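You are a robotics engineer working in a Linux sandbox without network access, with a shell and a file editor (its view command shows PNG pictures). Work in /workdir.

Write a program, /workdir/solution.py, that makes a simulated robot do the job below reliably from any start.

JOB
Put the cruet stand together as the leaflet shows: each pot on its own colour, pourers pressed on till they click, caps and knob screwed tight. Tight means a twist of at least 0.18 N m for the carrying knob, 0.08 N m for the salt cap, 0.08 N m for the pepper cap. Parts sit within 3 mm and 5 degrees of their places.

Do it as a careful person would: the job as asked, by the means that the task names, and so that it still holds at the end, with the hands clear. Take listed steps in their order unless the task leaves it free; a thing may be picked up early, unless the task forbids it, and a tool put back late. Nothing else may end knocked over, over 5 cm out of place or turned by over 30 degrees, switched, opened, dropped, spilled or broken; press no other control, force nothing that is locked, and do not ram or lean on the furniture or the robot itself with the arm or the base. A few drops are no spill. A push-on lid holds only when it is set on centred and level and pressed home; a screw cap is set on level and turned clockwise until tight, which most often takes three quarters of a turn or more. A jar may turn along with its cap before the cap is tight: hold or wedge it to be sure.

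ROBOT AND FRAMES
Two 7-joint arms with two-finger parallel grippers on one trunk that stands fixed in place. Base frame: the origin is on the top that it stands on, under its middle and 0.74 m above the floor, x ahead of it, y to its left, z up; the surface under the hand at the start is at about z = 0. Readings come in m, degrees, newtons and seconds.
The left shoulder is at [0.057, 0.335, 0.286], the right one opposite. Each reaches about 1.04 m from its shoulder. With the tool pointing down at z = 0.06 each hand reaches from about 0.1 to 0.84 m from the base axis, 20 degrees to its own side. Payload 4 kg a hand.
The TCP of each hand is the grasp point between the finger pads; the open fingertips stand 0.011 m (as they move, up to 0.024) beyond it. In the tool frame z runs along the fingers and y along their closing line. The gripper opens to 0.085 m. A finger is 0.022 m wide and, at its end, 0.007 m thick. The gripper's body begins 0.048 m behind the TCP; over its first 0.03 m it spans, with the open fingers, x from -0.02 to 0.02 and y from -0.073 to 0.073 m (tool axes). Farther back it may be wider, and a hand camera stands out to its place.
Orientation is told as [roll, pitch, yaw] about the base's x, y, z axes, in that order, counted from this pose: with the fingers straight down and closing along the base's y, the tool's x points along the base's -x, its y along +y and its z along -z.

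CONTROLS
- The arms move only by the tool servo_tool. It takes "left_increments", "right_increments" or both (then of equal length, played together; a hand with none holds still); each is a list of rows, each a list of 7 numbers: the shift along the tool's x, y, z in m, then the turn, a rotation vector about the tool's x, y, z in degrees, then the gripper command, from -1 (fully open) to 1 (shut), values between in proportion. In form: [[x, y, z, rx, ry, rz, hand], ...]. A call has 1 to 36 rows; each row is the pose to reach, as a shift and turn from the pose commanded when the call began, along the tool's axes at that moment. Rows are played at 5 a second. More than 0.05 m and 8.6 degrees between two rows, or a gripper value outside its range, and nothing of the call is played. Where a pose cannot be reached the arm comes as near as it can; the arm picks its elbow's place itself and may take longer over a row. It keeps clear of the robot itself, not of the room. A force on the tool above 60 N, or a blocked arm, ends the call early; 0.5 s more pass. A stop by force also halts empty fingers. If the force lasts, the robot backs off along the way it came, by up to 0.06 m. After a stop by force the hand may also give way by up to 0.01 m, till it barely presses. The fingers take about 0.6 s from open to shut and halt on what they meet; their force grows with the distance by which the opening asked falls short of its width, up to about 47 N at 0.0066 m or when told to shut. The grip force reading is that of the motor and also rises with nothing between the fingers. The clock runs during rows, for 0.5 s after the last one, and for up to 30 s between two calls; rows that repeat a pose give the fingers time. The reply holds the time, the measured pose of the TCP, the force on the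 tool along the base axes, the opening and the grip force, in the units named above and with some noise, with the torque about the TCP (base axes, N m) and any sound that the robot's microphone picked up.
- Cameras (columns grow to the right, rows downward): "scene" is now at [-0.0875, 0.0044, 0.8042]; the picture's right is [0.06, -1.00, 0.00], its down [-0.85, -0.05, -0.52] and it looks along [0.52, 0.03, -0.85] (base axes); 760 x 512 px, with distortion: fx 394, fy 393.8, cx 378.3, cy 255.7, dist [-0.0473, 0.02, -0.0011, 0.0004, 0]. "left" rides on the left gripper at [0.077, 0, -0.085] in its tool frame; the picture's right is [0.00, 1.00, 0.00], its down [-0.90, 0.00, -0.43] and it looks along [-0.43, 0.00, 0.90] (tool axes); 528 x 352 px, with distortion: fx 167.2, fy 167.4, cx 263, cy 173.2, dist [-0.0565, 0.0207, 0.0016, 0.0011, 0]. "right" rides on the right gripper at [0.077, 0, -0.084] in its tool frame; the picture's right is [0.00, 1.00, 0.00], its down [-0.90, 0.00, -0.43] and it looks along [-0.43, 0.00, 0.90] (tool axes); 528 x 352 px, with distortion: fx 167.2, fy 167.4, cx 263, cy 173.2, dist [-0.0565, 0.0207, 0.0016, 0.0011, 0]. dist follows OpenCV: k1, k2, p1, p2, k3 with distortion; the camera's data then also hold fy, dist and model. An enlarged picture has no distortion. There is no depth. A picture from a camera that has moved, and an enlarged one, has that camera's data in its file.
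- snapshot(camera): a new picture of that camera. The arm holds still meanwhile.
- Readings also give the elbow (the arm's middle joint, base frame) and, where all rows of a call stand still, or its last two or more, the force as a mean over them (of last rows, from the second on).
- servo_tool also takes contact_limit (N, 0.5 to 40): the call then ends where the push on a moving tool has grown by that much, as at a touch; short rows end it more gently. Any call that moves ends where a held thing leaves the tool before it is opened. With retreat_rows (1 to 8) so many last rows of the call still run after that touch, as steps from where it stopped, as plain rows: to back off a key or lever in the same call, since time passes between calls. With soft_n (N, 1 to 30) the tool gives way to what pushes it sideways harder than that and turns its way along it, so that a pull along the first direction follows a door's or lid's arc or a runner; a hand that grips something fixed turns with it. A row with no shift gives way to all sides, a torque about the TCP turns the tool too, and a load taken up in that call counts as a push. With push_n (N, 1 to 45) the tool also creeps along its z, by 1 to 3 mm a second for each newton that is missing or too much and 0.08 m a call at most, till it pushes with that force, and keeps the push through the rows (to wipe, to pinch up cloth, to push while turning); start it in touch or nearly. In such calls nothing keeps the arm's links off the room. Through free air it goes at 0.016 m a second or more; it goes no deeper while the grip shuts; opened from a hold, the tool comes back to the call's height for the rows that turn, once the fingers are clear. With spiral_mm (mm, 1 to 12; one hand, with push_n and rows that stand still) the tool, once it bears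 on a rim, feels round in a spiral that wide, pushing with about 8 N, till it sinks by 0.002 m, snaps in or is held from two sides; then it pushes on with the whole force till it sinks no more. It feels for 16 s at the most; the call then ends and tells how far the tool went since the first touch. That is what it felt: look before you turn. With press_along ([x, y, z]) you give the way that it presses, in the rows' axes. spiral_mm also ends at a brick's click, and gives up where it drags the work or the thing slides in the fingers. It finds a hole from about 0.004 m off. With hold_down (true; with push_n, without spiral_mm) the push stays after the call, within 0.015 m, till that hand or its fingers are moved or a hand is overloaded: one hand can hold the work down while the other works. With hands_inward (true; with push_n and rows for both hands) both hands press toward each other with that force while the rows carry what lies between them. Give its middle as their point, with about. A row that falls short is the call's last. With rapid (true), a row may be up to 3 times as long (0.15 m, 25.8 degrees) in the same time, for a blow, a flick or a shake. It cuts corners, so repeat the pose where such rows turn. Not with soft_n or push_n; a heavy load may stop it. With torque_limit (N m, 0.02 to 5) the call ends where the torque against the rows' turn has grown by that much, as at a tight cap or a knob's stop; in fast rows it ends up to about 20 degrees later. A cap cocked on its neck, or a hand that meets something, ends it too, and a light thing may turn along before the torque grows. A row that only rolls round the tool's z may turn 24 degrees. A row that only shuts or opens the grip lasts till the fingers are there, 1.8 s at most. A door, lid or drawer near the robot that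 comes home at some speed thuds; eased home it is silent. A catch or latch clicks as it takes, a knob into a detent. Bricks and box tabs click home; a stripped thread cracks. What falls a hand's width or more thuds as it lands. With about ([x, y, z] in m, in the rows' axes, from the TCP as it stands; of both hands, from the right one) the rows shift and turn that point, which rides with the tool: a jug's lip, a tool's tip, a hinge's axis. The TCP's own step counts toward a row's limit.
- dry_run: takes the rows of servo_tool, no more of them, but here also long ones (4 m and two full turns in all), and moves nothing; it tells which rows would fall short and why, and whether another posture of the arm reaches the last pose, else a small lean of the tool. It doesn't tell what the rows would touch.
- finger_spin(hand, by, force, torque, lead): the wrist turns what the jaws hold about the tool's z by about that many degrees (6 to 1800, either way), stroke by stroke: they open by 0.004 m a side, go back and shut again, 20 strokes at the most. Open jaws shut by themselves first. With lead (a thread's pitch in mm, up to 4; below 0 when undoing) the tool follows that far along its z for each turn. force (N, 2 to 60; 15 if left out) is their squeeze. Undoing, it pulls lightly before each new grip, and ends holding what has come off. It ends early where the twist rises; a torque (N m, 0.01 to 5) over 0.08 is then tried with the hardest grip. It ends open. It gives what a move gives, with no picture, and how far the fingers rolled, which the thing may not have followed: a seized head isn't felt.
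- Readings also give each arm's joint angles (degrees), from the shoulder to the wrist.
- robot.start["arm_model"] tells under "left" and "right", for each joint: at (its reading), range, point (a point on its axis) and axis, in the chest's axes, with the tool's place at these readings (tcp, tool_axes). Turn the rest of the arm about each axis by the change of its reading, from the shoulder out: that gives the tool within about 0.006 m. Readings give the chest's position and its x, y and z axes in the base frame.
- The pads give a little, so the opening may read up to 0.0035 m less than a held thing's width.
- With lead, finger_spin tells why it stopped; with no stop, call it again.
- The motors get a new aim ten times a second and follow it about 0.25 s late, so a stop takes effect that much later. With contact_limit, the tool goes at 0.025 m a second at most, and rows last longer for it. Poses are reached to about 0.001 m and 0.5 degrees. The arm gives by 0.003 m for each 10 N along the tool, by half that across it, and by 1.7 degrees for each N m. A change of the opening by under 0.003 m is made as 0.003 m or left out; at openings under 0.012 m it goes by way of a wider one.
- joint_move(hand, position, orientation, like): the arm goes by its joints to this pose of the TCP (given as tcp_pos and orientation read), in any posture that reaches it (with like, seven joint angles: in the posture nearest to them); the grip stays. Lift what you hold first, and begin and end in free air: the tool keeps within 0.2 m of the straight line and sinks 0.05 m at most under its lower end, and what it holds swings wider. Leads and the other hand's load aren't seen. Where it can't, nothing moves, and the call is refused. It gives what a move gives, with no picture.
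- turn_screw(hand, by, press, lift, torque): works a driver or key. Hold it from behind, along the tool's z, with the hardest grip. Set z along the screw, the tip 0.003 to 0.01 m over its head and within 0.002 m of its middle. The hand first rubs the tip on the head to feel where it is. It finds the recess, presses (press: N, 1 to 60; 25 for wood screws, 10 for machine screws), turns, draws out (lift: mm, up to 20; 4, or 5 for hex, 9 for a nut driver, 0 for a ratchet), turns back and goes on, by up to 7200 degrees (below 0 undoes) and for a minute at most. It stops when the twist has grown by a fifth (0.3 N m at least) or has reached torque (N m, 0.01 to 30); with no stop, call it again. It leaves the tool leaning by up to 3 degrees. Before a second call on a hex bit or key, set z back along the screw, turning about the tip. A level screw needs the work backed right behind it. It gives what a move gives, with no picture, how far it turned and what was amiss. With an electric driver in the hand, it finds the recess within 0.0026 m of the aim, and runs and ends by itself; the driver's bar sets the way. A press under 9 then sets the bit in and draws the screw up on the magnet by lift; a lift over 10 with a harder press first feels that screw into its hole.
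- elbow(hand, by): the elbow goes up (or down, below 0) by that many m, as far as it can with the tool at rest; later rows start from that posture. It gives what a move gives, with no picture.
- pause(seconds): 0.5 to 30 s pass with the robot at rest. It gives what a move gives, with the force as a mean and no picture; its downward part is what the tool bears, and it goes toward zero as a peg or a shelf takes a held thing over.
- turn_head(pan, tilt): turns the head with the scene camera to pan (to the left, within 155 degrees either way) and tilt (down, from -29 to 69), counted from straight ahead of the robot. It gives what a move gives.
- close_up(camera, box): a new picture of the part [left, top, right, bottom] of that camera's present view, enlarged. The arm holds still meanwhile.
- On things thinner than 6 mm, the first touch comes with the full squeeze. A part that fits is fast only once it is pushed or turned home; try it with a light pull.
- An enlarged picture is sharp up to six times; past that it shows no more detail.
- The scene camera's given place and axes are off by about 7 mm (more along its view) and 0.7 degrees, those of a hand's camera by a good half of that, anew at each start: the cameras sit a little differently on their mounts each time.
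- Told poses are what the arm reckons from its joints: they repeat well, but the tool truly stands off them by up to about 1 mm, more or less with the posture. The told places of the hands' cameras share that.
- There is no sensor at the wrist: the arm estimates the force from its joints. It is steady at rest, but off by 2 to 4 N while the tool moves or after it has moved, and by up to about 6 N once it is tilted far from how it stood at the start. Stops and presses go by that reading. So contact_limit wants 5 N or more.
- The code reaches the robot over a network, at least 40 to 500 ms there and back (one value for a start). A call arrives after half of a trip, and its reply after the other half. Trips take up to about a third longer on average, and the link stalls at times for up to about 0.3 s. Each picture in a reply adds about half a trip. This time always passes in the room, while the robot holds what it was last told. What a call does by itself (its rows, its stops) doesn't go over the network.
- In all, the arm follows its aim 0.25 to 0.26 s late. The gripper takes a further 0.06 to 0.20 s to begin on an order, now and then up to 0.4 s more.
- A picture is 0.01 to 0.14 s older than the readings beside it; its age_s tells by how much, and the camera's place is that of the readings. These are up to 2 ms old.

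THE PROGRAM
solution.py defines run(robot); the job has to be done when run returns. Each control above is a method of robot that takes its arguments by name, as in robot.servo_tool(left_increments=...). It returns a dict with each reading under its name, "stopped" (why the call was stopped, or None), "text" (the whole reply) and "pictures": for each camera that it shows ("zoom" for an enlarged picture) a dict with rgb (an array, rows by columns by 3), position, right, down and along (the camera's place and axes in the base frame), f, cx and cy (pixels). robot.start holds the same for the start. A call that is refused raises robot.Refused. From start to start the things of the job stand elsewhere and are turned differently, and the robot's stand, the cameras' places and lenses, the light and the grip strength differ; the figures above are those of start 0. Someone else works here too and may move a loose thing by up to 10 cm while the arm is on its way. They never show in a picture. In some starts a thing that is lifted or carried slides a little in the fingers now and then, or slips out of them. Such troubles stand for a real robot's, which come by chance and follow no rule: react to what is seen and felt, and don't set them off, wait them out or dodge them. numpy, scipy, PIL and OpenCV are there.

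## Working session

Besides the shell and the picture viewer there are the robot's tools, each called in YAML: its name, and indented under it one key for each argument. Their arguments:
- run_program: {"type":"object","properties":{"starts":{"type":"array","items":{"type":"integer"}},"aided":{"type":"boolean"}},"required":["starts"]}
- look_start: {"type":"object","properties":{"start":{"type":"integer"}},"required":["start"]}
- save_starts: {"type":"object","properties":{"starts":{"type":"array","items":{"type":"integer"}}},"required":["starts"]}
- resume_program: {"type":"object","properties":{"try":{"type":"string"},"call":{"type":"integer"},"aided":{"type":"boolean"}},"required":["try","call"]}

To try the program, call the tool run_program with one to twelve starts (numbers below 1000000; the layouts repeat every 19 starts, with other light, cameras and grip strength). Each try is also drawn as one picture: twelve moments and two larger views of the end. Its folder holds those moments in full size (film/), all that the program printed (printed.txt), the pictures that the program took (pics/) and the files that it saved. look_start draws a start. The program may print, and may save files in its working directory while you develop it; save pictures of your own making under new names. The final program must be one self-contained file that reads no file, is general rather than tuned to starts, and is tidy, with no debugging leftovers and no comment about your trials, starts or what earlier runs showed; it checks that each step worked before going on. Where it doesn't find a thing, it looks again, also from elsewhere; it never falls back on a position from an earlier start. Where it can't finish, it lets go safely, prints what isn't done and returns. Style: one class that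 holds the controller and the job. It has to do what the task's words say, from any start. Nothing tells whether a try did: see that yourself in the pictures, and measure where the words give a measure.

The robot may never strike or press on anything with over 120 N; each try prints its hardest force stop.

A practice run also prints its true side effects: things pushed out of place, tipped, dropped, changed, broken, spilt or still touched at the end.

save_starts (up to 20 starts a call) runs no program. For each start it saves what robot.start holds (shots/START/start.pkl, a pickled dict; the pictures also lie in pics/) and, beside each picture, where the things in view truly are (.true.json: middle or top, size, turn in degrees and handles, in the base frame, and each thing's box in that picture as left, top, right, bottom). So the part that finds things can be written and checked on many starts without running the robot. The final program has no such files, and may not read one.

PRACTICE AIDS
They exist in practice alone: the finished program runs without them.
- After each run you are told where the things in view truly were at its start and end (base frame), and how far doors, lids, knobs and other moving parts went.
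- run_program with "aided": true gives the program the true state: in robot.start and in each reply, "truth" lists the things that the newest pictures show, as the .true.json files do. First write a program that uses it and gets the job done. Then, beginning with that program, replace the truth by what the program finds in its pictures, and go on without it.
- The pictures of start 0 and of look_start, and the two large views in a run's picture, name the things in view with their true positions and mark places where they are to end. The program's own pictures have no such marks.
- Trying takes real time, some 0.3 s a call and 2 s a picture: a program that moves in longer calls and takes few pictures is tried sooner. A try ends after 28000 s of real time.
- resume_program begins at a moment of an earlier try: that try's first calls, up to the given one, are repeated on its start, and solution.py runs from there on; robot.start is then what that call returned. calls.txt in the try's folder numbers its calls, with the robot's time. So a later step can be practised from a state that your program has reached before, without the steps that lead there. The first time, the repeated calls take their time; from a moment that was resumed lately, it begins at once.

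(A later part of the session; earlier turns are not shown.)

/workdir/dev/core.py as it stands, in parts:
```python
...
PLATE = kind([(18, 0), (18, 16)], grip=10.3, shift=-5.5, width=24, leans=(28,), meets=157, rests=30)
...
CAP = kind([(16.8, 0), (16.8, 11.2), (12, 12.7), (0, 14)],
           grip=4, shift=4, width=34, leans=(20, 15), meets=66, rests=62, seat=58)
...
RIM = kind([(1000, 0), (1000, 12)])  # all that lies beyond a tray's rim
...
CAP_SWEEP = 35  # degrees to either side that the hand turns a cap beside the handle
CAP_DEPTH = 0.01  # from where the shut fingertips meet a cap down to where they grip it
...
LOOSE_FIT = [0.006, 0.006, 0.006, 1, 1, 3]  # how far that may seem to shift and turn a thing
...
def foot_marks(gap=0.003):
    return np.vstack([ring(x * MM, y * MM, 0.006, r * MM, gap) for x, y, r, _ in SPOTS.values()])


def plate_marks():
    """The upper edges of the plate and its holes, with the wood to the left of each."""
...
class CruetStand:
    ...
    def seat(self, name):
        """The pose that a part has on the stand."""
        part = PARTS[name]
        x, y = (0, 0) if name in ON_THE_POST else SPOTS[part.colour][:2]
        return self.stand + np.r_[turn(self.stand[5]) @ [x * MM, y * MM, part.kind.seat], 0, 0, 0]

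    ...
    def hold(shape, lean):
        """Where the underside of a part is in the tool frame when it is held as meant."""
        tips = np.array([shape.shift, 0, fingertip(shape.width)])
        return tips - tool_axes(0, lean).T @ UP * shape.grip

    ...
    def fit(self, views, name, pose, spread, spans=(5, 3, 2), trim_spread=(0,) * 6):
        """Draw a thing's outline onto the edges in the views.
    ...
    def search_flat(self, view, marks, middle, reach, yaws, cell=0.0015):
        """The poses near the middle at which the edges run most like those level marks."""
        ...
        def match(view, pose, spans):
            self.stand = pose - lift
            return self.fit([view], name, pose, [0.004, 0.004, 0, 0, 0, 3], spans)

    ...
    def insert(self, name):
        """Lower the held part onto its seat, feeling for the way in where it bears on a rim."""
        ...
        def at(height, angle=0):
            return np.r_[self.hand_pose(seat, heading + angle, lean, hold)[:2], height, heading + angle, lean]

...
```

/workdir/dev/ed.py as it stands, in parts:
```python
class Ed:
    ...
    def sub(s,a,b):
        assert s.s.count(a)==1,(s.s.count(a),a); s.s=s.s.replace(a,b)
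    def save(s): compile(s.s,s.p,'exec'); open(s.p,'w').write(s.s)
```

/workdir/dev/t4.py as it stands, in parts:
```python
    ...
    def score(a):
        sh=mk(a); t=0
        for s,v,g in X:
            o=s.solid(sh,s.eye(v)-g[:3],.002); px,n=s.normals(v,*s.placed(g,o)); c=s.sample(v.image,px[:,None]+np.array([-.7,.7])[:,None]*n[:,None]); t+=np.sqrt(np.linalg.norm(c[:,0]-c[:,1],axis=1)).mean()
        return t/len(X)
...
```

```bash
cd /workdir; sed -n 420,830p dev/core.py
```

```text
        """Grows past 1 as a pose comes to the end of what the arm can do."""
        span, bent = self.stretch(hand, pose)
        wound = abs(pose[3] - self.bearing(hand, pose))
        excess = [(span - LONGEST) / 0.006, (0.28 - span) / 0.01, (bent - MOST_BENT) / 3, (wound - 140) / 6]
        return np.exp(np.minimum(excess, 30)).sum() + 0.03 * (wound / 90) ** 2 + 0.1 * span

    def crowding(self, poses, opening, name):
        """For each pose: grows past 1 as the hand, coming down to it, nears anything but that part."""
        points = np.vstack([np.stack(np.meshgrid(*[np.linspace(a, b, int((b - a) / 0.009) + 2)
                                                   for a, b in box.T]), -1).reshape(-1, 3)
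                            for box in hand_boxes(opening)])
        points = np.array([pose[:3] + points @ tool_axes(*pose[3:]).T for pose in poses])
        slab = [(SLAB, self.stand[:3] + turn(self.stand[5]) @ [x, y, 0])
                for x in np.linspace(-0.084, 0.084, 6) for y in (-0.043, 0.043)]
        cost = np.zeros(len(poses))
        for shape, place in self.things(without=name) + slab + self.rims:
            if np.linalg.norm(place[:2] - poses[0][:2]) < 0.17 + shape.profile[0, 0]:
                aside = np.linalg.norm(points[..., :2] - place[:2], axis=2)[..., None] - shape.profile[:, 0]
                above = points[..., 2:] - place[2] - shape.profile[:, 1]
                gap = np.where(above < 0, aside, np.hypot(np.maximum(aside, 0), above)).min((1, 2))
                cost += 2 * np.exp(-np.maximum(gap, -0.002 if shape is RIM else -1) / 0.003)
        return cost

    def rate_headings(self, hand, name, place, lean, on_stand):
        """Headings from which to take a part at a place or to bring it there, and the cost of each."""
        shape = PARTS[name].kind
        bearing = self.bearing(hand, place)
        headings = nearest_angle(place[5] + np.array([0, 180]), bearing) if shape is PLATE \
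            else bearing + np.arange(-150, 151, 5)
        poses = [self.hand_pose(place, heading, lean, self.hold(shape, lean)) for heading in headings]
        lift = np.r_[0, 0, (OVER_STAND if on_stand else OVER_PARTS) - place[2], 0, 0]
        cost = np.array([self.strain(hand, pose) + self.strain(hand, pose + lift) for pose in poses])
        if shape is not PLATE:
            below = np.r_[place[:2], shape.rests] if on_stand else place
            cost += self.crowding([self.hand_pose(below, heading, lean, self.hold(shape, lean))
                                   for heading in headings], shape.width + (0.007 if on_stand else 0.012), name)
        for heading in () if on_stand else self.bad_headings:
            cost += np.exp(-(np.sin(np.radians(headings - heading)) / 0.6) ** 2)
        return headings, cost

    def plan(self, name):
        """The hand, its lean and the heading with which a part is best taken and brought to its seat."""
        shape, options = PARTS[name].kind, []
        for hand in SIDES:
            for rank, lean in enumerate(shape.leans):
                headings, taking = self.rate_headings(hand, name, self.loose[name], lean, False)
                _, bringing = self.rate_headings(hand, name, self.seat(name), lean, True)
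                cost = taking + (bringing if shape is PLATE else bringing.min()) + 0.1 * rank
                options.append((cost.min(), hand, lean, headings[cost.argmin()]))
        return min(options)[1:]

    # ------------------------------------------------------------------ seeing

    @staticmethod
    def told_camera(picture):
        axes = np.array([picture["right"], picture["down"], picture["along"]]).T
        return np.array(picture["position"]), Rotation.from_matrix(axes).as_matrix()

    def look(self, camera, points):
        """An enlarged picture that holds those points."""
        lens, tool = self.lenses[camera], self.tool(camera) if camera in SIDES else None
        if tool:
            eye, axes = tool[0] + tool[1] @ self.mounts[camera][0], tool[1] @ self.mounts[camera][1]
        else:
            eye, axes = self.told_camera(lens)
        rays = (points - eye) @ axes - self.trims[camera][:3]
        rays = rays[:, :2] / np.maximum(rays[:, 2:], 0.01)
        square = np.minimum((rays ** 2).sum(1, keepdims=True), 3)
        rays *= 1 + lens["dist"][0] * square + lens["dist"][1] * square ** 2
        pixels, size = rays * lens["f"] + [lens["cx"], lens["cy"]], np.array(lens["rgb"].shape[1::-1])
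        low, high = np.clip(pixels.min(0), 0, size), np.clip(pixels.max(0), 0, size)
        half = np.maximum((high - low) / 2, size / 12)
        middle = np.clip((low + high) / 2, half, size - half)
        box = [int(edge) for edge in np.r_[middle - half, middle + half]]
        picture = self.call("close_up", camera=camera, box=box)["pictures"]["zoom"]
        image = cv2.GaussianBlur(picture["rgb"].astype(np.float32), (0, 0), 0.8)
        origin, axes = self.told_camera(picture)
        return SimpleNamespace(
            camera=camera, image=image, grain=grain(image), origin=origin, axes=axes, f=picture["f"],
            centre=np.array([picture["cx"], picture["cy"]]), tool=tool,
            opening=self.readings.get(camera + "_grip_width"))

    def look_at(self, camera, name, pose, margin=0.012):
        radii, heights = PARTS[name].kind.profile.T
        half = 0.11 if PARTS[name].kind is PLATE else radii.max()
        return self.look(camera, box_around(pose, half + margin, pose[2], pose[2] + heights[-1]))

    def overview(self):
        for hand in SIDES:
            self.park(hand)
        return self.look("scene", box_around(WORK_MIDDLE, WORK_REACH, 0, 0.05).clip([0.08, -1, 0], 0.84))

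    def eye(self, view):
        return view.origin + view.axes @ self.trims[view.camera][:3]

    def project(self, view, points, trim=None):
        trim = self.trims[view.camera] if trim is None else trim
        rays = ((points - view.origin) @ view.axes - trim[:3]) @ Rotation.from_rotvec(trim[3:]).as_matrix()
        return view.centre + view.f * rays[..., :2] / np.maximum(rays[..., 2:], 1e-3)

    def pixels_and_normals(self, view, points, tangents):
        pixels = self.project(view, points)
        along = unit(self.project(view, points + 1e-4 * tangents) - pixels)
        return pixels, np.stack([along[..., 1], -along[..., 0]], -1)

    @staticmethod
    def in_picture(view, pixels):
        return ((pixels > 3) & (pixels < np.array(view.image.shape[1::-1]) - 4)).all(-1)

    def in_sight(self, view, points, name):
        """Which points of that part are in the picture and hidden by no other part and no finger."""
        eye, others = self.eye(view), self.things(without=name)
        if self.held and self.held.name != name:
            others.append((PARTS[self.held.name].kind, self.held_place()))
        seen = self.in_picture(view, self.project(view, points))
        for shape, place in others:
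            seen &= ~behind(points - place, eye - place, shape, 0.001)
        if view.tool:
            start, ends = (eye - view.tool[0]) @ view.tool[1], (points - view.tool[0]) @ view.tool[1]
            boxes = hand_boxes(view.opening)[:8] + np.array([-0.001, 0.001])[:, None]
            shares = (boxes - start) / (ends - start + 1e-12)[:, None, None]
            enters, leaves = shares.min(2).max(2), shares.max(2).min(2)
            seen &= ~((enters < leaves) & (enters < 1) & (leaves > 0)).any(1)
        return seen

    def outline(self, view, name, pose):
        """What the view should show of a part, of the "foot" or of its "post", in that thing's frame.

        Returns that, and which share it is of what the thing would show if nothing were in the way.
        """
        eye = Rotation.from_euler("xyz", pose[3:], degrees=True).inv().apply(self.eye(view) - pose[:3])
        if name in ("foot", "post"):
            outline = round_outline(POST, eye)
            outline = outline[outline[:, 2] > 0.053]
            if name == "foot":
                marks = foot_marks()
                outline = np.vstack([outline, marks[~behind(marks[:, :3], eye, PEDESTAL, 0.001)]])
            name = "post"
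        elif PARTS[name].kind is PLATE:
            marks = plate_marks()
            facing = (np.cross(marks[:, 3:], UP) * (eye - marks[:, :3])).sum(1) > 0
            outline = np.vstack([marks, marks[facing] - [0, 0, 0.004, 0, 0, 0]])
            outline = outline[~behind(outline[:, :3], eye, PLATE, 0.001)]
        else:
            outline = round_outline(PARTS[name].kind, eye)
        seen = self.in_sight(view, placed(pose, outline)[0], name)
        return outline[seen], seen.mean()

    @staticmethod
    def edges(view, pixels, normals, span):
        """The likeliest edge within so many pixels along each normal, and how well it agrees."""
        steps = np.arange(-span - 1, span + 1.01, 0.5)
        lines = pixels[:, None] + steps[:, None] * normals[:, None]
        colours = sample(view.image, lines)
        contrast = np.linalg.norm(colours[:, 2:] - colours[:, :-2], axis=2)
        before, here, after = contrast[:, :-2], contrast[:, 1:-1], contrast[:, 2:]
        agreement = (sample(view.grain, lines[:, 2:-2]) * doubled(normals)[:, None]).sum(2).clip(0)
        agreement *= (here >= before) & (here >= after)
        merit = agreement * np.sqrt(here) * np.exp(-(steps[2:-2] / span) ** 2)
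        at = np.arange(len(pixels)), merit.argmax(1)
        nudge = (before[at] - after[at]) / np.minimum(before[at] - 2 * here[at] + after[at], -1e-6)
        return pixels + (steps[at[1] + 2] + 0.25 * nudge.clip(-1, 1))[:, None] * normals, agreement[at]

    def fit(self, views, name, pose, spread, spans=(5, 3, 2), trim_spread=(0,) * 6):
        """Draw a thing's outline onto the edges in the views.

        The pose, and the trim of the first view's camera, give by about their spreads.
        Spans tell, round by round, over how many pixels (or FINEST, if more) edges are sought.
        Returns the pose and the least share of the outline that lies on edges in a view.
        """
        camera = views[0].camera
        start, spread = np.r_[pose, self.trims[camera]], np.r_[spread, trim_spread]
        free = np.diag(spread)[spread > 0]
        change = np.zeros(len(free))

        def misses(change):
            state = start + change @ free
            return [((self.project(view, placed(state, outline)[0], state[6:]) - edge) * normals).sum(1)
                    for view, outline, normals, edge, _ in matches]

        for span in spans:
            pose, matches = (start + change @ free)[:6], []
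            for view in views:
                outline, _ = self.outline(view, name, pose)
                if len(outline) < 12:
                    return pose, 0.0
                points, tangents = placed(pose, outline)
                pixels, normals = self.pixels_and_normals(view, points, tangents)
                dot = max(FINEST * view.f / np.linalg.norm(points.mean(0) - view.origin), 1)
                matches.append((view, outline, normals / dot, *self.edges(view, pixels, normals, span * dot)))
            agreement = np.concatenate([match[4] for match in matches])
            for _ in range(3):
                miss = np.concatenate(misses(change))
                slopes = np.array([np.concatenate(misses(change + 1e-4 * step)) - miss
                                   for step in np.eye(len(free))]) / 1e-4
                weighted = slopes * agreement / (1 + (miss / (0.3 * span)) ** 2) ** 2
                change -= np.linalg.solve(weighted @ slopes.T + np.eye(len(free)), weighted @ miss + change)
            self.trims[camera] = (start + change @ free)[6:]
        support = [np.mean((np.abs(miss) < 1.2) * match[4]) for miss, match in zip(misses(change), matches)]
        return (start + change @ free)[:6], min(support)

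    def colour_at(self, view, points):
        pixels = self.project(view, points)
        pixels = pixels[self.in_picture(view, pixels)]
        return np.median(sample(view.image, pixels[None])[0], axis=0) if len(pixels) else np.full(3, np.nan, "f")

    def colour_is(self, view, colour, points, around):
        """Whether those points have that colour, seen against the ones around."""
        own, ground = self.colour_at(view, points), self.colour_at(view, around)
        hue, saturation, _ = cv2.cvtColor(own[None, None], cv2.COLOR_RGB2HSV)[0, 0]
        values = nearest_angle(hue, 120), saturation, own.sum() / (ground.sum() + 1)
        return all(low <= value <= high for value, (low, high) in zip(values, COLOURS[colour]))

    def looks_like(self, view, name, pose):
        """Whether a thing at that pose has the colours of that part."""
        if name == "foot":
            green, red, orange, _, _, blue = [
                self.colour_at(view, placed(pose, ring(x * MM, y * MM, 0.006, 0.012))[0])
                for x, y, _, _ in SPOTS.values()]
            return (green - red) @ [-1, 1, 0] > 35 or (blue - orange) @ [-1, 0, 1] > 70
        shape, eye = PARTS[name].kind, self.eye(view) - pose[:3]
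        if shape is PLATE:
            return np.linalg.norm(pose[:2] - self.stand[:2]) > 0.08
        radius, height, outward, upward, _ = surface(shape, 0.002)
        spokes = ring(0, 0, 0, 1, np.pi / 8)[:, None, :3]
        points = (radius[:, None] * spokes + height[:, None] * UP).reshape(-1, 3)
        normals = (outward[:, None] * spokes + upward[:, None] * UP).reshape(-1, 3)
        weight = (normals * unit(eye - points)).sum(1).clip(0) ** 2 * np.hypot(*points[:, :2].T)
        weight = np.cumsum(weight * ~behind(points, eye, shape, -0.0004))
        points = points[np.searchsorted(weight, np.linspace(0.01, 0.99, 40) * weight[-1])]
        around = ring(0, 0, 0, radius.max() + 0.015)[:, :3]
        around = around[~behind(around, eye, shape, 0.002)]
        return self.colour_is(view, PARTS[name].colour, pose[:3] + points, pose[:3] + around)

    def vacant(self, name, pose):
        """Whether a loose part could stand there: off the foot, the plate and the other parts."""
        if name in ("foot", "holder plate"):
            return True
        for slab in (self.stand, self.loose.get("holder plate")):
            if slab is not None and (np.abs((pose - slab)[:3] @ turn(slab[5]))[:2] < [0.104, 0.063]).all():
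                return False
        return all(np.linalg.norm(pose[:2] - place[:2]) > shape.profile[0, 0]
                   for shape, place in self.things(without=name))

    def search_round(self, view, shape, middle, reach):
        """The poses near the middle at which the edges run most like that kind's outline."""
        eye = self.eye(view)
        distance = np.linalg.norm(eye - middle[:3])
        cell = np.clip(1.5 * distance / view.f, 0.001, 0.002)
        blocks = int(np.ceil(reach / (16 * cell)))
        steps = (np.arange(32 * blocks) - 16 * blocks + 0.5) * cell
        grid = middle[:3] + np.dstack([*np.meshgrid(steps, steps), np.zeros((len(steps),) * 2)])
        field = cv2.GaussianBlur(view.grain, (0, 0), 0.4 * cell * view.f / distance)
        score = np.zeros(grid.shape[:2])
        for i, j in np.ndindex(blocks, blocks):
            block = np.s_[32 * i:32 * i + 32, 32 * j:32 * j + 32]
            places = grid[block].reshape(-1, 3)
            outline = round_outline(shape, eye - places.mean(0), 0.004)
            _, normals = self.pixels_and_normals(view, places.mean(0) + outline[:, :3], outline[:, 3:])
            found = sample(field, self.project(view, places[:, None] + outline[:, :3]))
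            score[block] = (found * doubled(normals)).sum(2).mean(1).reshape(32, 32)
        peaks = (score == maximum_filter(score, 7)) & (score > 0.2)
        return [np.r_[place, 0, 0, 0] for place in grid[peaks][np.argsort(-score[peaks])[:30]]]

    def search_flat(self, view, marks, middle, reach, yaws, cell=0.0015):
        """The poses near the middle at which the edges run most like those level marks."""
        half = int(np.linalg.norm(marks[:, :2], axis=1).max() / cell) + 2
        steps = np.arange(-int(reach / cell) - half, int(reach / cell) + half + 1) * cell
        grid = middle[:3] + np.dstack([*np.meshgrid(steps, steps), np.full((len(steps),) * 2, marks[0, 2])])
        pixels = self.project(view, grid)
        blur = 0.4 * cell * view.f / np.linalg.norm(self.eye(view) - middle[:3])
        field = grain(sample(cv2.GaussianBlur(view.image, (0, 0), blur), pixels), 6.0)
        field *= cv2.erode(self.in_picture(view, pixels).astype(np.uint8), None)[..., None]
        score = best_yaw = np.zeros((len(steps) - 2 * half,) * 2)
        for yaw in yaws:
            points, tangents = placed(np.r_[np.zeros(5), yaw], marks)
            columns, rows = np.rint(points[:, :2] / cell).astype(int).T + half
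            pattern = np.zeros((2 * half + 1, 2 * half + 1, 2), np.float32)
            pattern[rows, columns] = -doubled(tangents)
            match = cv2.matchTemplate(field, pattern, cv2.TM_CCORR)
            score, best_yaw = np.maximum(score, match), np.where(match > score, yaw, best_yaw)
        peaks = (score == maximum_filter(score, 9)) & (score > 0)
        return [np.r_[place[:2], middle[2], 0, 0, yaw] for _, place, yaw in sorted(
            zip(score[peaks], grid[half:-half, half:-half][peaks], best_yaw[peaks]), key=lambda peak: -peak[0])[:5]]

    def candidates(self, view, name, middle, reach):
        """Likely poses of a thing near the middle, the best first.  A middle without a yaw leaves it open."""
        if name == "foot" or PARTS[name].kind is PLATE:
            yaws = np.arange(0, 360, 2) if len(middle) == 3 else middle[5] + np.arange(-8, 9, 2)
            poses = self.search_flat(view, foot_marks() if name == "foot" else plate_marks(), middle, reach, yaws)
        else:
            poses = self.search_round(view, PARTS[name].kind, middle, reach)
        return [pose for pose in poses if self.vacant(name, pose) and self.looks_like(view, name, pose)][:3]

    def spot(self, view, name, middle, reach):
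        """The pose of a thing near the middle and its support, or None and 0 if it is not seen there."""
        spread = {"foot": LOOSE_FIT, "holder plate": [0.004, 0.004, 0, 0, 0, 3]}.get(name, [0.004, 0.004, 0, 0, 0, 0])
        spans = (12, 8, 5, 3, 2) if name == "foot" else (5, 3, 2)
        fits = [self.fit([view], name, pose, spread, spans) for pose in self.candidates(view, name, middle, reach)]
        fits = [(pose, support * min(self.outline(view, name, pose)[1] / 0.7, 1)) for pose, support in fits]
        return max([fit for fit in fits if fit[1] > FOUND], key=lambda fit: fit[1], default=(None, 0))

    def search(self, view, name, middle, reach):
        """Look for a thing in a wide view, and make sure of it in enlarged ones."""
        fits = [(None, 0)]
        for pose in self.candidates(view, name, middle, reach):
            close = self.look_at(view.camera, "holder plate" if name == "foot" else name, pose, 0.02)
            fits.append(self.spot(close, name, pose, 0.012))
            if fits[-1][1] > 0.55:
                break
        return max(fits, key=lambda fit: fit[1])[0]

    def find(self, name, height):
        """Look for a thing from the head and, failing that, from the hands over the table."""
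        pose = self.search(self.overview(), name, np.r_[WORK_MIDDLE[:2], height], WORK_REACH)
        places = [(0.5, 0), (0.5, -0.25), (0.6, -0.2), (0.3, 0.1), (0.5, 0.25), (0.45, 0.4)]
        for x, y in places:
            if pose is None:
                hand, middle = "left" if y > 0.15 else "right", np.array([x, y, height])
                self.travel(hand, np.r_[x, y, 0.32, self.bearing(hand, middle), 0])
                pose = self.search(self.look(hand, box_around(middle, 0.22, 0, 0.1)), name, middle, 0.2)
        if pose is None:
            raise RuntimeError(f"the {name} is not to be seen")
        return pose

    def rims_near(self, view, place):
        """The long straight edges that pass a place closely, taken for rims of trays."""
        spokes, offsets = ring(0, 0, 0, 1, np.pi / 90), np.arange(0.012, 0.04, 0.0007)
        (radius, height), outward, along = RIM.profile[-1], spokes[:, None, :3], spokes[:, None, 3:]
        points = np.r_[place[:2], height] + offsets[:, None, None, None] * outward \
            + np.linspace(-0.05, 0.05, 30)[:, None] * along
        pixels, normals = self.pixels_and_normals(view, points, along)
        found = sample(view.grain, pixels.reshape(-1, 30, 2)).reshape(pixels.shape)
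        score = (found * doubled(normals)).sum(3).mean(2)
        peaks = (score == maximum_filter(score, (len(offsets), 41), mode=("nearest", "wrap"))) & (score > 0.6)
        return [(RIM, np.r_[place[:2], 0] + (offsets[i] - 0.002 + radius) * spokes[j, :3]) for i, j in np.argwhere(peaks)]

    def survey(self):
        """Note where the loose parts stand, as far as the head sees them."""
        view = self.overview()
        for name in PARTS:
            if name not in self.set_on:
                pose = self.search(view, name, WORK_MIDDLE, WORK_REACH)
                if pose is not None:
                    self.loose[name] = pose

    def calibrate(self, camera, views, poses):
        """Correct a camera's pose so that its views, which put the foot at those poses, agree on it."""
        marks = foot_marks(0.02)
        seen = [self.project(view, placed(pose, marks)[0]) for view, pose in zip(views, poses)]
        spread = np.array([0.005, 0.005, 0, 0, 0, 3]) * (camera in SIDES)

        def misses(change):
            points, trim = placed(self.stand + change[:6] * spread, marks)[0], change[6:] * TRIM_SPREAD
            return np.r_[np.ravel([self.project(view, points, trim) for view in views]) - np.ravel(seen), change]

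        change = least_squares(misses, np.zeros(12)).x
        self.trims[camera] = change[6:] * TRIM_SPREAD
        self.stand, support = self.fit(views, "foot", self.stand + change[:6] * spread, spread,
                                       (4, 3, 2), TRIM_SPREAD)
        if support < SURE:
            raise RuntimeError(f"the views of the {camera} camera do not agree on the foot")

    def look_at_foot(self, camera, reach):
        corners = [[i * 0.108, j * 0.06, 0] for i in (-1, 1) for j in (-1, 1)] + [[0, 0, 0.16]]
        view = self.look(camera, np.vstack([box_around(corner, reach / 2, corner[2], corner[2]) for corner
                                            in self.stand[:3] + corners @ turn(self.stand[5]).T]))
        pose, _ = self.spot(view, "foot", self.stand, reach)
        if pose is None:
            raise RuntimeError("the foot is not where it was")
        return view, pose

    def calibrate_with(self, hand):
        """Look at the foot from all round and from two heights, then from the head."""
        before = self.find("foot", 0)
        self.stand = before * ON_THE_TABLE
        self.openings[hand] = WIDE_OPEN
        views, poses = [], []
        for wound, lean, height, aside in [(0, 0, 0.33, 0), (90, 20, 0.27, 0), (125, 0, 0.22, 0.06),
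                                           (45, 0, 0.22, -0.06), (-45, 0, 0.22, 0.06),
                                           (-125, 0, 0.22, -0.06), (-90, 20, 0.27, 0)]:
            heading = self.bearing(hand, self.stand) + wound
            offset = turn(heading) @ [0.8 * height * np.tan(np.radians(lean)), aside, height]
            goal = np.r_[self.stand[:3] + offset, heading, lean]
            self.travel(hand, self.within_reach(hand, goal, goal[2]))
            view, pose = self.look_at_foot(hand, 0.02 if views else 0.045)
            views.append(view)
            poses.append(pose)
            self.stand = np.mean(poses, axis=0) * ON_THE_TABLE
        self.calibrate(hand, views, poses)
        self.park(hand)
        view, pose = self.look_at_foot("scene", 0.05)
        if np.linalg.norm(pose[:2] - before[:2]) > 0.006:
            raise RuntimeError("the foot has been moved")
        self.calibrate("scene", [view], [pose])

    def track_stand(self, camera):
        """Find the stand where it was or nearby, and tell whether it has been moved."""
        name, height = ("holder plate", PLATE.seat) if self.set_on else ("foot", 0)
        old, lift = self.stand, np.array([0, 0, height, 0, 0, 0])

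        def match(view, pose, spans):
            self.stand = pose - lift
            return self.fit([view], name, pose, [0.004, 0.004, 0, 0, 0, 3], spans)

        view = self.look_at(camera, "holder plate", old + lift, 0.01)
        fits = [match(view, old + lift, (6, 3, 2))]
        if fits[0][1] < 0.6:
            fits.append(match(view, fits[0][0], (24, 16, 10, 6, 3, 2)))
        if max(support for _, support in fits) < 0.5:
            view = self.look(camera, box_around(old, 0.24, height, height))
```

```bash
cd /workdir; sed -n 830,1260p dev/core.py
```

```text
            view = self.look(camera, box_around(old, 0.24, height, height))
            fits += [match(view, pose, (6, 3, 2)) for pose in self.search_flat(
                view, plate_marks() if self.set_on else foot_marks(), old + lift, 0.13, old[5] + np.arange(-40, 41, 2))]
        pose, support = max(fits, key=lambda fit: fit[1])
        self.stand = pose - lift if support > FOUND else old
        if support <= FOUND:
            raise RuntimeError("the stand is not to be seen")
        return np.linalg.norm(pose[:2] - old[:2]) > 0.006

    # ---------------------------------------------------------------- handling

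    def held_place(self):
        position, axes = self.tool(self.held.hand)
        return position + axes @ self.held.hold

    def look_from_above(self, hand, name):
        """Look straight down on a part, note where it and its neighbours are now, and return the view."""
        for _ in range(3):
            place = self.loose[name]
            bearing = self.bearing(hand, place)
            outward = np.degrees(np.arctan2(*(place - self.stand)[1::-1]))
            heading = np.clip(nearest_angle(outward, bearing), bearing - 115, bearing + 115)
            self.travel(hand, np.r_[place[:2] - turn(heading)[:2, 0] * 0.06, 0.22, heading, 0])
            wide = self.look(hand, box_around(place, 0.15, 0, 0.05))
            for other in set(PARTS) - set(self.set_on) - {name, "holder plate"}:
                if np.linalg.norm(self.loose.get(other, place)[:2] - place[:2]) < 0.2:
                    pose, support = self.spot(wide, other, np.r_[place[:2], FLOORS[1]], 0.14)
                    if support > 0.5:
                        self.loose[other] = pose
            view = self.look_at(hand, name, place, 0.02)
            pose, _ = self.spot(view, name, place, 0.015)
            if pose is not None:
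                self.loose[name], self.rims = pose, self.rims_near(wide, pose)
                return view
            pose = self.search(wide, name, place[:3], 0.14)
            self.loose[name] = self.find(name, FLOORS[1]) if pose is None else pose
        raise RuntimeError(f"the {name} is not seen from above")

    def pick(self, name):
        """Take a loose part."""
        shape = PARTS[name].kind
        hand = self.plan(name)[0]
        above = self.look_from_above(hand, name)
        if self.plan(name)[0] != hand:
            hand = self.plan(name)[0]
            above = self.look_from_above(hand, name)
        _, lean, heading = self.plan(name)
        self.bad_headings.append(heading)
        hold, place = self.hold(shape, lean), self.loose[name]
        self.openings[hand] = shape.width + (0.02 if shape is PLATE else 0.012)
        hover = self.hand_pose(place + np.r_[UP * (shape.profile[-1, 1] - shape.grip + 0.02), 0, 0, 0],
                               heading, lean, hold)
        self.travel(hand, np.r_[hover[:2], max(hover[2], OVER_PARTS + 0.025), hover[3:]])
        if self.lower(hand, hover) > 0.004:
            raise RuntimeError(f"something is in the way over the {name}")
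        beside = self.look_at(hand, name, place)
        flat = 3 * (shape is PLATE)
        found, support = self.fit([above, beside], name, place, [0.003, 0.003, 0.004, 0, 0, flat], (12, 6, 3, 2))
        found[2] = FLOORS[np.abs(FLOORS - found[2]).argmin()] if found[2] < 0.008 else found[2]
        found, support = self.fit([beside], name, found, [0.002, 0.002, 0, 0, 0, flat], (4, 2))
        if support < SURE or np.linalg.norm(found[:2] - place[:2]) > 0.004:
            raise RuntimeError(f"the {name} is not where it was")
        heading += (found[5] - place[5])
        self.loose[name] = found
        goal = self.hand_pose(found, heading, lean, hold)
        self.move(hand, goal + np.r_[0, 0, hover[2] - goal[2] - 0.008, 0, 0])
        short = self.lower(hand, goal)
        if short > 0.0045:
            raise RuntimeError(f"the fingers do not get down beside the {name}")
        if not self.holds(self.grip(hand, 0), shape):
            self.grip(hand, shape.width + 0.012)
            raise RuntimeError(f"the fingers do not shut on the {name} alone")
        position, axes = self.tool(hand)
        self.held = SimpleNamespace(
            name=name, hand=hand, hold=axes.T @ (found[:3] - position) * [1, 0, 1], lean=self.pose(hand)[4],
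            source=found, heading=heading, facing=nearest_angle(heading - found[5], 90))
        del self.loose[name]

    @staticmethod
    def holds(opening, shape):
        return -0.004 < opening - shape.width < 0.0014

    def see_held(self):
        """Make sure that the part is in the hand, and allow for it if it has slid down or tipped there."""
        held, shape = self.held, PARTS[self.held.name].kind
        if not self.holds(self.readings[held.hand + "_grip_width"], shape):
            raise RuntimeError(f"the {held.name} is not in the fingers")
        heading, lean = self.pose(held.hand)[3:]
        back = -1 if shape is PLATE and held.facing > 90 else 1
        pose = np.r_[self.held_place(), 0, back * (lean - held.lean), heading + 90 * (1 - back)]
        view = self.look_at(held.hand, held.name, pose, 0.015)
        fits = [self.fit([view], held.name, pose - [0, 0, drop, 0, 0, 0],
                         [0.0002, 0.0002, 0.003, 0, 0, shape is PLATE], (8, 4, 2)) for drop in (0, 0.004, 0.008, 0.012)]
        found, support = max(fits, key=lambda fit: fit[1] + 0.15 * (abs(fit[0][2] - pose[2]) < 0.0025))
        tipped, better = self.fit([view], held.name, pose, [0.003, 0.003, 0.003, 0, 4, shape is PLATE], (20, 12, 6, 3, 2))
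        if better > max(FOUND, support + 0.2) and abs(tipped[4] - pose[4]) > 6:
            found = tipped
        elif support < SURE or pose[2] - found[2] < 0.0025:
            return
        held.hold = held.hold + self.tool(held.hand)[1].T @ (found - pose)[:3] * [1, 0, 1]
        held.lean += back * (pose[4] - found[4])

    def aim(self, name):
        """Where the held part has to come down: over its hole, or over the part that takes it."""
        hand, onto = self.held.hand, PARTS[name].onto
        if PARTS[name].kind is SLEEVE:
            view = self.look(hand, box_around(self.stand, 0.012, 0.09, 0.16))
            pose, support = self.fit([view], "post", self.stand, [0.001, 0.001, 0, 0, 0, 0], (8, 4, 2))
        elif onto:
            view = self.look_at(hand, onto, self.seat(onto))
            pose, support = self.fit([view], onto, self.seat(onto), [0.001, 0.001, 0, 0, 0, 0], (6, 3, 2))
        else:
            return self.seat(name)[:2]
        near = support > SURE and np.linalg.norm(pose[:2] - self.seat(name)[:2]) < 0.0025
        return pose[:2] if near else self.seat(name)[:2]

    def bring(self, name):
        """Carry the held part over its seat, and return the hand's pose with the part set on."""
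        held, shape = self.held, PARTS[name].kind
        hand, camera = held.hand, "scene" if shape is PLATE else held.hand

        def over(place, height):
            return self.hand_pose(np.r_[place[:2], height], heading, held.lean, held.hold)

        for _ in range(4):
            headings, cost = self.rate_headings(hand, name, self.seat(name), held.lean, True)
            heading = headings[int(held.facing > 90) if shape is PLATE else cost.argmin()]
            goal = over(self.seat(name), OVER_STAND)
            self.travel(hand, goal, goal[2] - OVER_STAND)
            self.see_held()
            if self.track_stand(camera):
                continue
            if shape is PLATE:
                heading = nearest_angle(self.stand[5] + 180 * (held.facing > 90), heading)
            elif shape.meets < 0.14:
                self.move(hand, over(self.seat(name), OVER_STAND - 0.003))
                if self.lower(hand, over(self.seat(name), shape.meets + 0.025), 8) > 0.004:
                    raise RuntimeError(f"something is in the way of the {name}")
                self.see_held()
                if self.track_stand(camera):
                    continue
            place = self.aim(name)
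            for height in (0.014, 0.008, 0.004):
                self.follow(hand, [over(place, shape.meets + height)], step=0.004, contact_limit=8)
            return over(place, shape.rests)
        raise RuntimeError("the stand does not stay in one place")

    def insert(self, name):
        """Lower the held part onto its seat, feeling for the way in where it bears on a rim."""
        hand, shape = self.held.hand, PARTS[name].kind
        slack = min((shape.meets - shape.rests) / 2, 0.012)
        for spiral in (3, 4, 6):
            goal = self.bring(name)
            self.lower(hand, goal - [0, 0, slack + 0.001, 0, 0])
            if self.pose(hand)[2] - goal[2] > slack:
                self.play(hand, [self.pose(hand)] * 8, push_n=10, spiral_mm=spiral)
                self.lower(hand, np.r_[self.pose(hand)[:2], goal[2] - slack - 0.001, goal[3:]], 8)
            if self.pose(hand)[2] - goal[2] <= slack:
                self.held = None
                self.set_on.append(name)
                self.grip(hand, shape.width + (0.02 if shape is PLATE else 0.008))
                if shape is PLATE:
                    self.move(hand, self.pose(hand) - np.r_[0.05 * self.tool(hand)[1][:, 2], 0, 0])
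                return self.withdraw(hand)
        raise RuntimeError(f"the {name} does not go onto its seat")

    def withdraw(self, hand):
        """Take the open hand up and clear of the stand."""
        pose = self.pose(hand)
        raised = np.r_[pose[:2], max(pose[2] + 0.03, OVER_STAND + 0.028), pose[3:]]
        self.move(hand, self.within_reach(hand, raised, pose[2]))

    def put_back(self):
        """Set the held part down where it was taken from, and let go."""
        held = self.held
        if self.readings[held.hand + "_grip_width"] > PARTS[held.name].kind.width - 0.006:
            goal = self.hand_pose(held.source, held.heading, held.lean, held.hold)
            if np.linalg.norm(self.held_place()[:2] - held.source[:2]) > 0.01:
                self.travel(held.hand, goal + [0, 0, OVER_PARTS, 0, 0], goal[2] - held.source[2])
            self.lower(held.hand, goal - [0, 0, 0.008, 0, 0])
            self.loose[held.name] = held.source
        self.held = None
        self.grip(held.hand, PARTS[held.name].kind.width + 0.012)

    # --------------------------------------------------------------- fastening

    def come_onto(self, name, opening, height, sweep=0):
        """Bring an empty hand down to a part on the stand, as if to hold it with its underside at that height.

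        The hand is left room to turn by so many degrees to either side.
        """
        shape, options, steps = PARTS[name].kind, [], 2 * sweep // 5 + 1
        for hand in SIDES:
            for lean in shape.leans:
                headings, cost = self.rate_headings(hand, name, self.seat(name), lean, True)
                cost = np.convolve(cost, np.ones(steps) / steps, "valid") + 0.2 * (self.pose(hand)[2] > 0.3)
                options.append((cost.min(), hand, lean, headings[cost.argmin() + steps // 2]))
        _, hand, lean, heading = min(options)

        def over(level):
            return self.hand_pose(np.r_[self.seat(name)[:2], level], heading, lean, self.hold(shape, lean))

        self.openings[hand] = opening
        self.travel(hand, over(OVER_STAND + 0.005))
        if self.track_stand(hand):
            raise RuntimeError("the stand has been moved")
        self.move(hand, over(OVER_STAND))
        if self.lower(hand, over(height)) > 0.003:
            raise RuntimeError(f"the fingers do not get down to the {name}")
        return hand, heading, lean

    def missing(self, name):
        """The error for a part that turns out not to be on the stand."""
        self.set_on.remove(name)
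        return RuntimeError(f"the {name} is not on its seat")

    def twist(self, hand, name):
        """The torque on the tool about a part's axis."""
        lever = self.tool(hand)[0] - self.seat(name)[:3]
        return self.readings[hand + "_wrist_torque"][2] + np.cross(lever, self.readings[hand + "_force"])[2]

    def screw_knob(self, name):
        """Spin the knob down its thread, then measure a last twist by the step in the torque on letting go."""
        opening = KNOB.width + 0.01
        hand, _, _ = self.come_onto(name, opening, KNOB.rests - 0.002)
        if self.grip(hand, 0) < KNOB.width - 0.008:
            raise self.missing(name)
        for _ in range(5):
            reply = self.call("finger_spin", hand=hand, by=720, force=20, torque=KNOB_TWIST, lead=1.0)
            if "rose to the torque" in reply["text"]:
                break
        self.call("finger_spin", hand=hand, by=60, force=20, torque=0.45)
        for roll in (1, 1.3, 1.6, 2, 2.5, 3, 4, 6):
            self.grip(hand, 0)
            self.call("servo_tool", **{hand + "_increments": [[0, 0, 0, 0, 0, roll, 1]]})
            loaded = self.twist(hand, name)
            self.grip(hand, opening)
            if loaded - self.twist(hand, name) >= KNOB_TWIST:
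                return
        raise RuntimeError(f"the {name} does not get tight")

    def press_pourer(self, name):
        """Press on the pourer's shoulder, with the fingertips on both sides of its spout, till it clicks."""
        hand, _, _ = self.come_onto(name, 0.012, POURER.rests + 0.02)
        if self.lower(hand, self.pose(hand) - [0, 0, 0.012, 0, 0]) < 0.002:
            raise self.missing(name)
        self.clicked = False
        for push in (20, 30, 40, 45, 45):
            if not self.clicked and self.readings[hand + "_grip_width"] < 0.016:
                self.play(hand, [self.pose(hand)] * 8, push_n=push)
        self.follow(hand, [self.pose(hand) + [0, 0, 0.03, 0, 0]])
        if not self.clicked:
            raise RuntimeError(f"the {name} does not click")

    def feel_top(self, hand, above):
        """The height of the TCP at which the shut fingertips, coming down from that pose, meet something."""
        self.move(hand, np.r_[self.pose(hand)[:2], above[2], self.pose(hand)[3:]], above)
        self.grip(hand, 0)
        self.lower(hand, above - [0, 0, 0.03, 0, 0])
        top = self.pose(hand)[2]
        self.move(hand, above)
        self.grip(hand, CAP.width + 0.01)
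        return top

    def stroke(self, hand, name, arc, push):
        """Grip a cap and turn it along the arc, pressing its shaker onto the foot so that it cannot spin freely.

        Returns the least twist that was reached, which is what ebbs from the wrist's torque right afterwards.
        """
        self.move(hand, arc[0])
        self.grip(hand, 0)
        self.play(hand, [self.pose(hand)] * 3 + arc[1:], push_n=push)
        twist = self.twist(hand, name)
        self.call("pause", seconds=1)
        twist -= self.twist(hand, name)
        gripped = self.holds(self.readings[hand + "_grip_width"], CAP)
        self.grip(hand, CAP.width + 0.006)
        self.follow(hand, [pose + [0, 0, GIVE * push, 0, 0] for pose in arc[::-1]])
        return twist * gripped

    def screw_cap(self, name):
        """Turn the cap till it sinks no more and takes a firm twist."""
        hand, heading, lean = self.come_onto(name, CAP.width + 0.01, CAP.rests + 0.022, CAP_SWEEP)
        seat, hold = self.seat(name), self.hold(CAP, lean)

        def at(height, angle=0):
            return np.r_[self.hand_pose(seat, heading + angle, lean, hold)[:2], height, heading + angle, lean]

        top, push = self.feel_top(hand, at(self.pose(hand)[2])), 20
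        for _ in range(10):
            if top < CAP.seat + 0.037:
                raise self.missing(name)
            arcs = [[at(top - CAP_DEPTH - 0.0003 * stroke, angle) for angle in np.linspace(CAP_SWEEP, -CAP_SWEEP, 11)]
                    for stroke in range(3 if push == 20 else 2)]
            twist = max(self.stroke(hand, name, arc, push) for arc in arcs)
            sunk = top - self.feel_top(hand, at(top + 0.008))
            top -= sunk
            self.run_down += sunk
            if push > 20 and sunk < 0.0003 and twist >= CAP_TWIST:
                break
            push = 20 if sunk > 0.0007 and twist < CAP_TWIST else min(push + 8, 36)
        else:
            raise RuntimeError(f"the {name} does not get tight")
        if self.run_down < 0.001:
            raise RuntimeError(f"the {name} does not run down its thread")

    # --------------------------------------------------------------------- job

    def on_seat(self, name):
        """Whether a part is seen on its seat, from where the nearer hand is or from some other side."""
        hand = min(SIDES, key=lambda side: np.linalg.norm((self.pose(side) - self.stand[:5])[:2]))
        self.withdraw(hand)
        for wound in (None, 0, -80, 80):
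            if wound is not None:
                heading = self.bearing(hand, self.stand) + wound
                self.travel(hand, np.r_[self.seat(name)[:2] - 0.03 * turn(heading)[:2, 0], 0.23, heading, 0])
            with suppress(RuntimeError):
                self.track_stand(hand)
                seat = self.seat(name)
                pose, support = self.fit([self.look_at(hand, name, seat)], name, seat, [0.002, 0.002, 0, 0, 0, 0])
                if support > SURE and np.linalg.norm(pose[:2] - seat[:2]) < 0.003:
                    return True
        return False

    def locate(self, name):
        """Look for a part about the table and, failing that, on its seat, onto which it may have dropped."""
        try:
            self.loose[name] = self.find(name, FLOORS[1])
        except RuntimeError:
            self.set_on.append(name)
            if not self.on_seat(name):
                self.set_on.remove(name)
                raise

    def mount(self, name):
        """Bring a part to its seat, unless it is there, and make it fast."""
        if name not in self.set_on and name not in self.loose:
            self.locate(name)
        if name not in self.set_on:
            self.pick(name)
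            self.insert(name)
        for shape, fasten in ((KNOB, self.screw_knob), (POURER, self.press_pourer), (CAP, self.screw_cap)):
            if PARTS[name].kind is shape:
                fasten(name)
        if not self.on_seat(name):
            raise self.missing(name)

    def let_go(self):
        if self.held:
            self.put_back()
        for hand in SIDES:
            if self.pose(hand)[2] < OVER_STAND:
                self.grip(hand, max(self.openings[hand], self.readings[hand + "_grip_width"] + 0.004))
                self.withdraw(hand)

    def persist(self, step, *arguments):
        """Do a step, and begin it anew, with empty hands, where it goes wrong."""
        for tries_left in range(5, -1, -1):
            try:
                self.let_go()
                return step(*arguments)
            except RuntimeError as trouble:
                if not tries_left:
                    raise
                print(f"{trouble}: trying again")

    def assemble(self):
        self.take_posture()
        self.call("turn_head", pan=0, tilt=60)
        self.lenses["scene"] = self.call("snapshot", camera="scene")["pictures"]["scene"]
        for hand in SIDES:
            self.persist(self.calibrate_with, hand)
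        self.survey()
        for name in PARTS:
            self.bad_headings, self.rims, self.run_down = [], [], 0
            self.persist(self.mount, name)
            self.done.append(name)
            print(f"{name}: in place")

    def run(self):
        try:
            self.assemble()
        except RuntimeError as trouble:
            print(f"giving up: {trouble}")
        try:
            self.let_go()
            for hand in SIDES:
                self.park(hand)
        except RuntimeError as trouble:
            print(f"while clearing the hands: {trouble}")
        left = [name for name in PARTS if name not in self.done]
        print("not done: " + ", ".join(left) if left else "the cruet stand is complete")


def run(robot):
    CruetStand(robot).run()
```

```bash
cd /workdir; awk 'length > 115 {print FILENAME": "FNR": "length}' dev/core.py; python -m pyflakes dev/core.py 2>&1 | head; cat dev/ed.py; ls runs | tail -8; cat runs/028_start24/printed.txt; tail -3 runs/028_start24/calls.txt
```

```text
dev/core.py: 703: 116
dev/core.py: 716: 118
dev/core.py: 755: 122
dev/core.py: 832: 120
dev/core.py: 922: 120
dev/core.py: 924: 122
dev/core.py: 1122: 118
python3.13: No module named pyflakes
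class Ed:
    def __init__(s,p='/workdir/dev/core.py'): s.p=p; s.s=open(p).read()
    def rep(s,a,b,new):
        assert s.s.count(a)==1,(s.s.count(a),a)
        i=s.s.index(a); j=s.s.index(b,i+1); s.s=s.s[:i]+new+s.s[j:]
    def sub(s,a,b):
        assert s.s.count(a)==1,(s.s.count(a),a); s.s=s.s.replace(a,b)
    def save(s): compile(s.s,s.p,'exec'); open(s.p,'w').write(s.s)
027_start17
027_start18
027_start19
027_start22
027_start23
027_start5
028_start24
028_start26
holder plate: in place
handle sleeve: in place
carrying knob: in place
oil cruet: in place
vinegar cruet: in place
the oil pourer is not where it was: trying again
oil pourer: in place
vinegar pourer: in place
salt shaker: in place
pepper shaker: in place
salt cap: in place
pepper cap: in place
piri-piri bottle: in place
toothpick pot: in place
the cruet stand is complete
748 1755.8 s close_up
749 1756.2 s close_up
750 1761.3 s servo_tool
```

```bash
cd /workdir/dev; cp core.py core_028.py; python - <<'EOF'
from ed import Ed
e=Ed()
e.sub("""        return [(RIM, np.r_[place[:2], 0] + (offsets[i] - 0.002 + radius) * spokes[j, :3]) for i, j in np.argwhere(peaks)]
""","""        return [(RIM, np.r_[place[:2], 0] + (offsets[i] - 0.002 + radius) * spokes[j, :3])
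                for i, j in np.argwhere(peaks)]
""")
e.sub("""        return [np.r_[place[:2], middle[2], 0, 0, yaw] for _, place, yaw in sorted(
            zip(score[peaks], grid[half:-half, half:-half][peaks], best_yaw[peaks]), key=lambda peak: -peak[0])[:5]]
""","""        places, yaws = grid[half:-half, half:-half][peaks], best_yaw[peaks]
        return [np.r_[places[i, :2], middle[2], 0, 0, yaws[i]] for i in np.argsort(-score[peaks])[:5]]
""")
e.sub("""        spread = {"foot": LOOSE_FIT, "holder plate": [0.004, 0.004, 0, 0, 0, 3]}.get(name, [0.004, 0.004, 0, 0, 0, 0])
""","""        spread = LOOSE_FIT if name == "foot" else [0.004, 0.004, 0, 0, 0, 3 * (name == "holder plate")]
""")
e.sub("""            fits += [match(view, pose, (6, 3, 2)) for pose in self.search_flat(
                view, plate_marks() if self.set_on else foot_marks(), old + lift, 0.13, old[5] + np.arange(-40, 41, 2))]
""","""            marks, yaws = plate_marks() if self.set_on else foot_marks(), old[5] + np.arange(-40, 41, 2)
            fits += [match(view, pose, (6, 3, 2)) for pose in self.search_flat(view, marks, old + lift, 0.13, yaws)]
""")
e.sub("""        fits = [self.fit([view], held.name, pose - [0, 0, drop, 0, 0, 0],
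                         [0.0002, 0.0002, 0.003, 0, 0, shape is PLATE], (8, 4, 2)) for drop in (0, 0.004, 0.008, 0.012)]
""","""        sliding, tipping = [0.0002, 0.0002, 0.003, 0, 0, shape is PLATE], [0.003, 0.003, 0.003, 0, 4, shape is PLATE]
        fits = [self.fit([view], held.name, pose - [0, 0, drop, 0, 0, 0], sliding, (8, 4, 2))
                for drop in (0, 0.004, 0.008, 0.012)]
""")
e.sub("""self.fit([view], held.name, pose, [0.003, 0.003, 0.003, 0, 4, shape is PLATE], (20, 12, 6, 3, 2))""","""self.fit([view], held.name, pose, tipping, (20, 12, 6, 3, 2))""")
e.sub("""            arcs = [[at(top - CAP_DEPTH - 0.0003 * stroke, angle) for angle in np.linspace(CAP_SWEEP, -CAP_SWEEP, 11)]
""","""            arcs = [[at(top - CAP_DEPTH - 0.0003 * stroke, angle) for angle in angles]
""")
e.sub("""        seat, hold = self.seat(name), self.hold(CAP, lean)
""","""        seat, hold, angles = self.seat(name), self.hold(CAP, lean), np.linspace(CAP_SWEEP, -CAP_SWEEP, 11)
""")
e.sub("heading += (found[5] - place[5])","heading += found[5] - place[5]")
e.save()
EOF
awk 'length > 118 {print FILENAME": "FNR": "length}' core.py; cp core.py ../solution.py; python -c "import sys; sys.path.insert(0,'/workdir'); import solution"
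```

```text
(no output)
```

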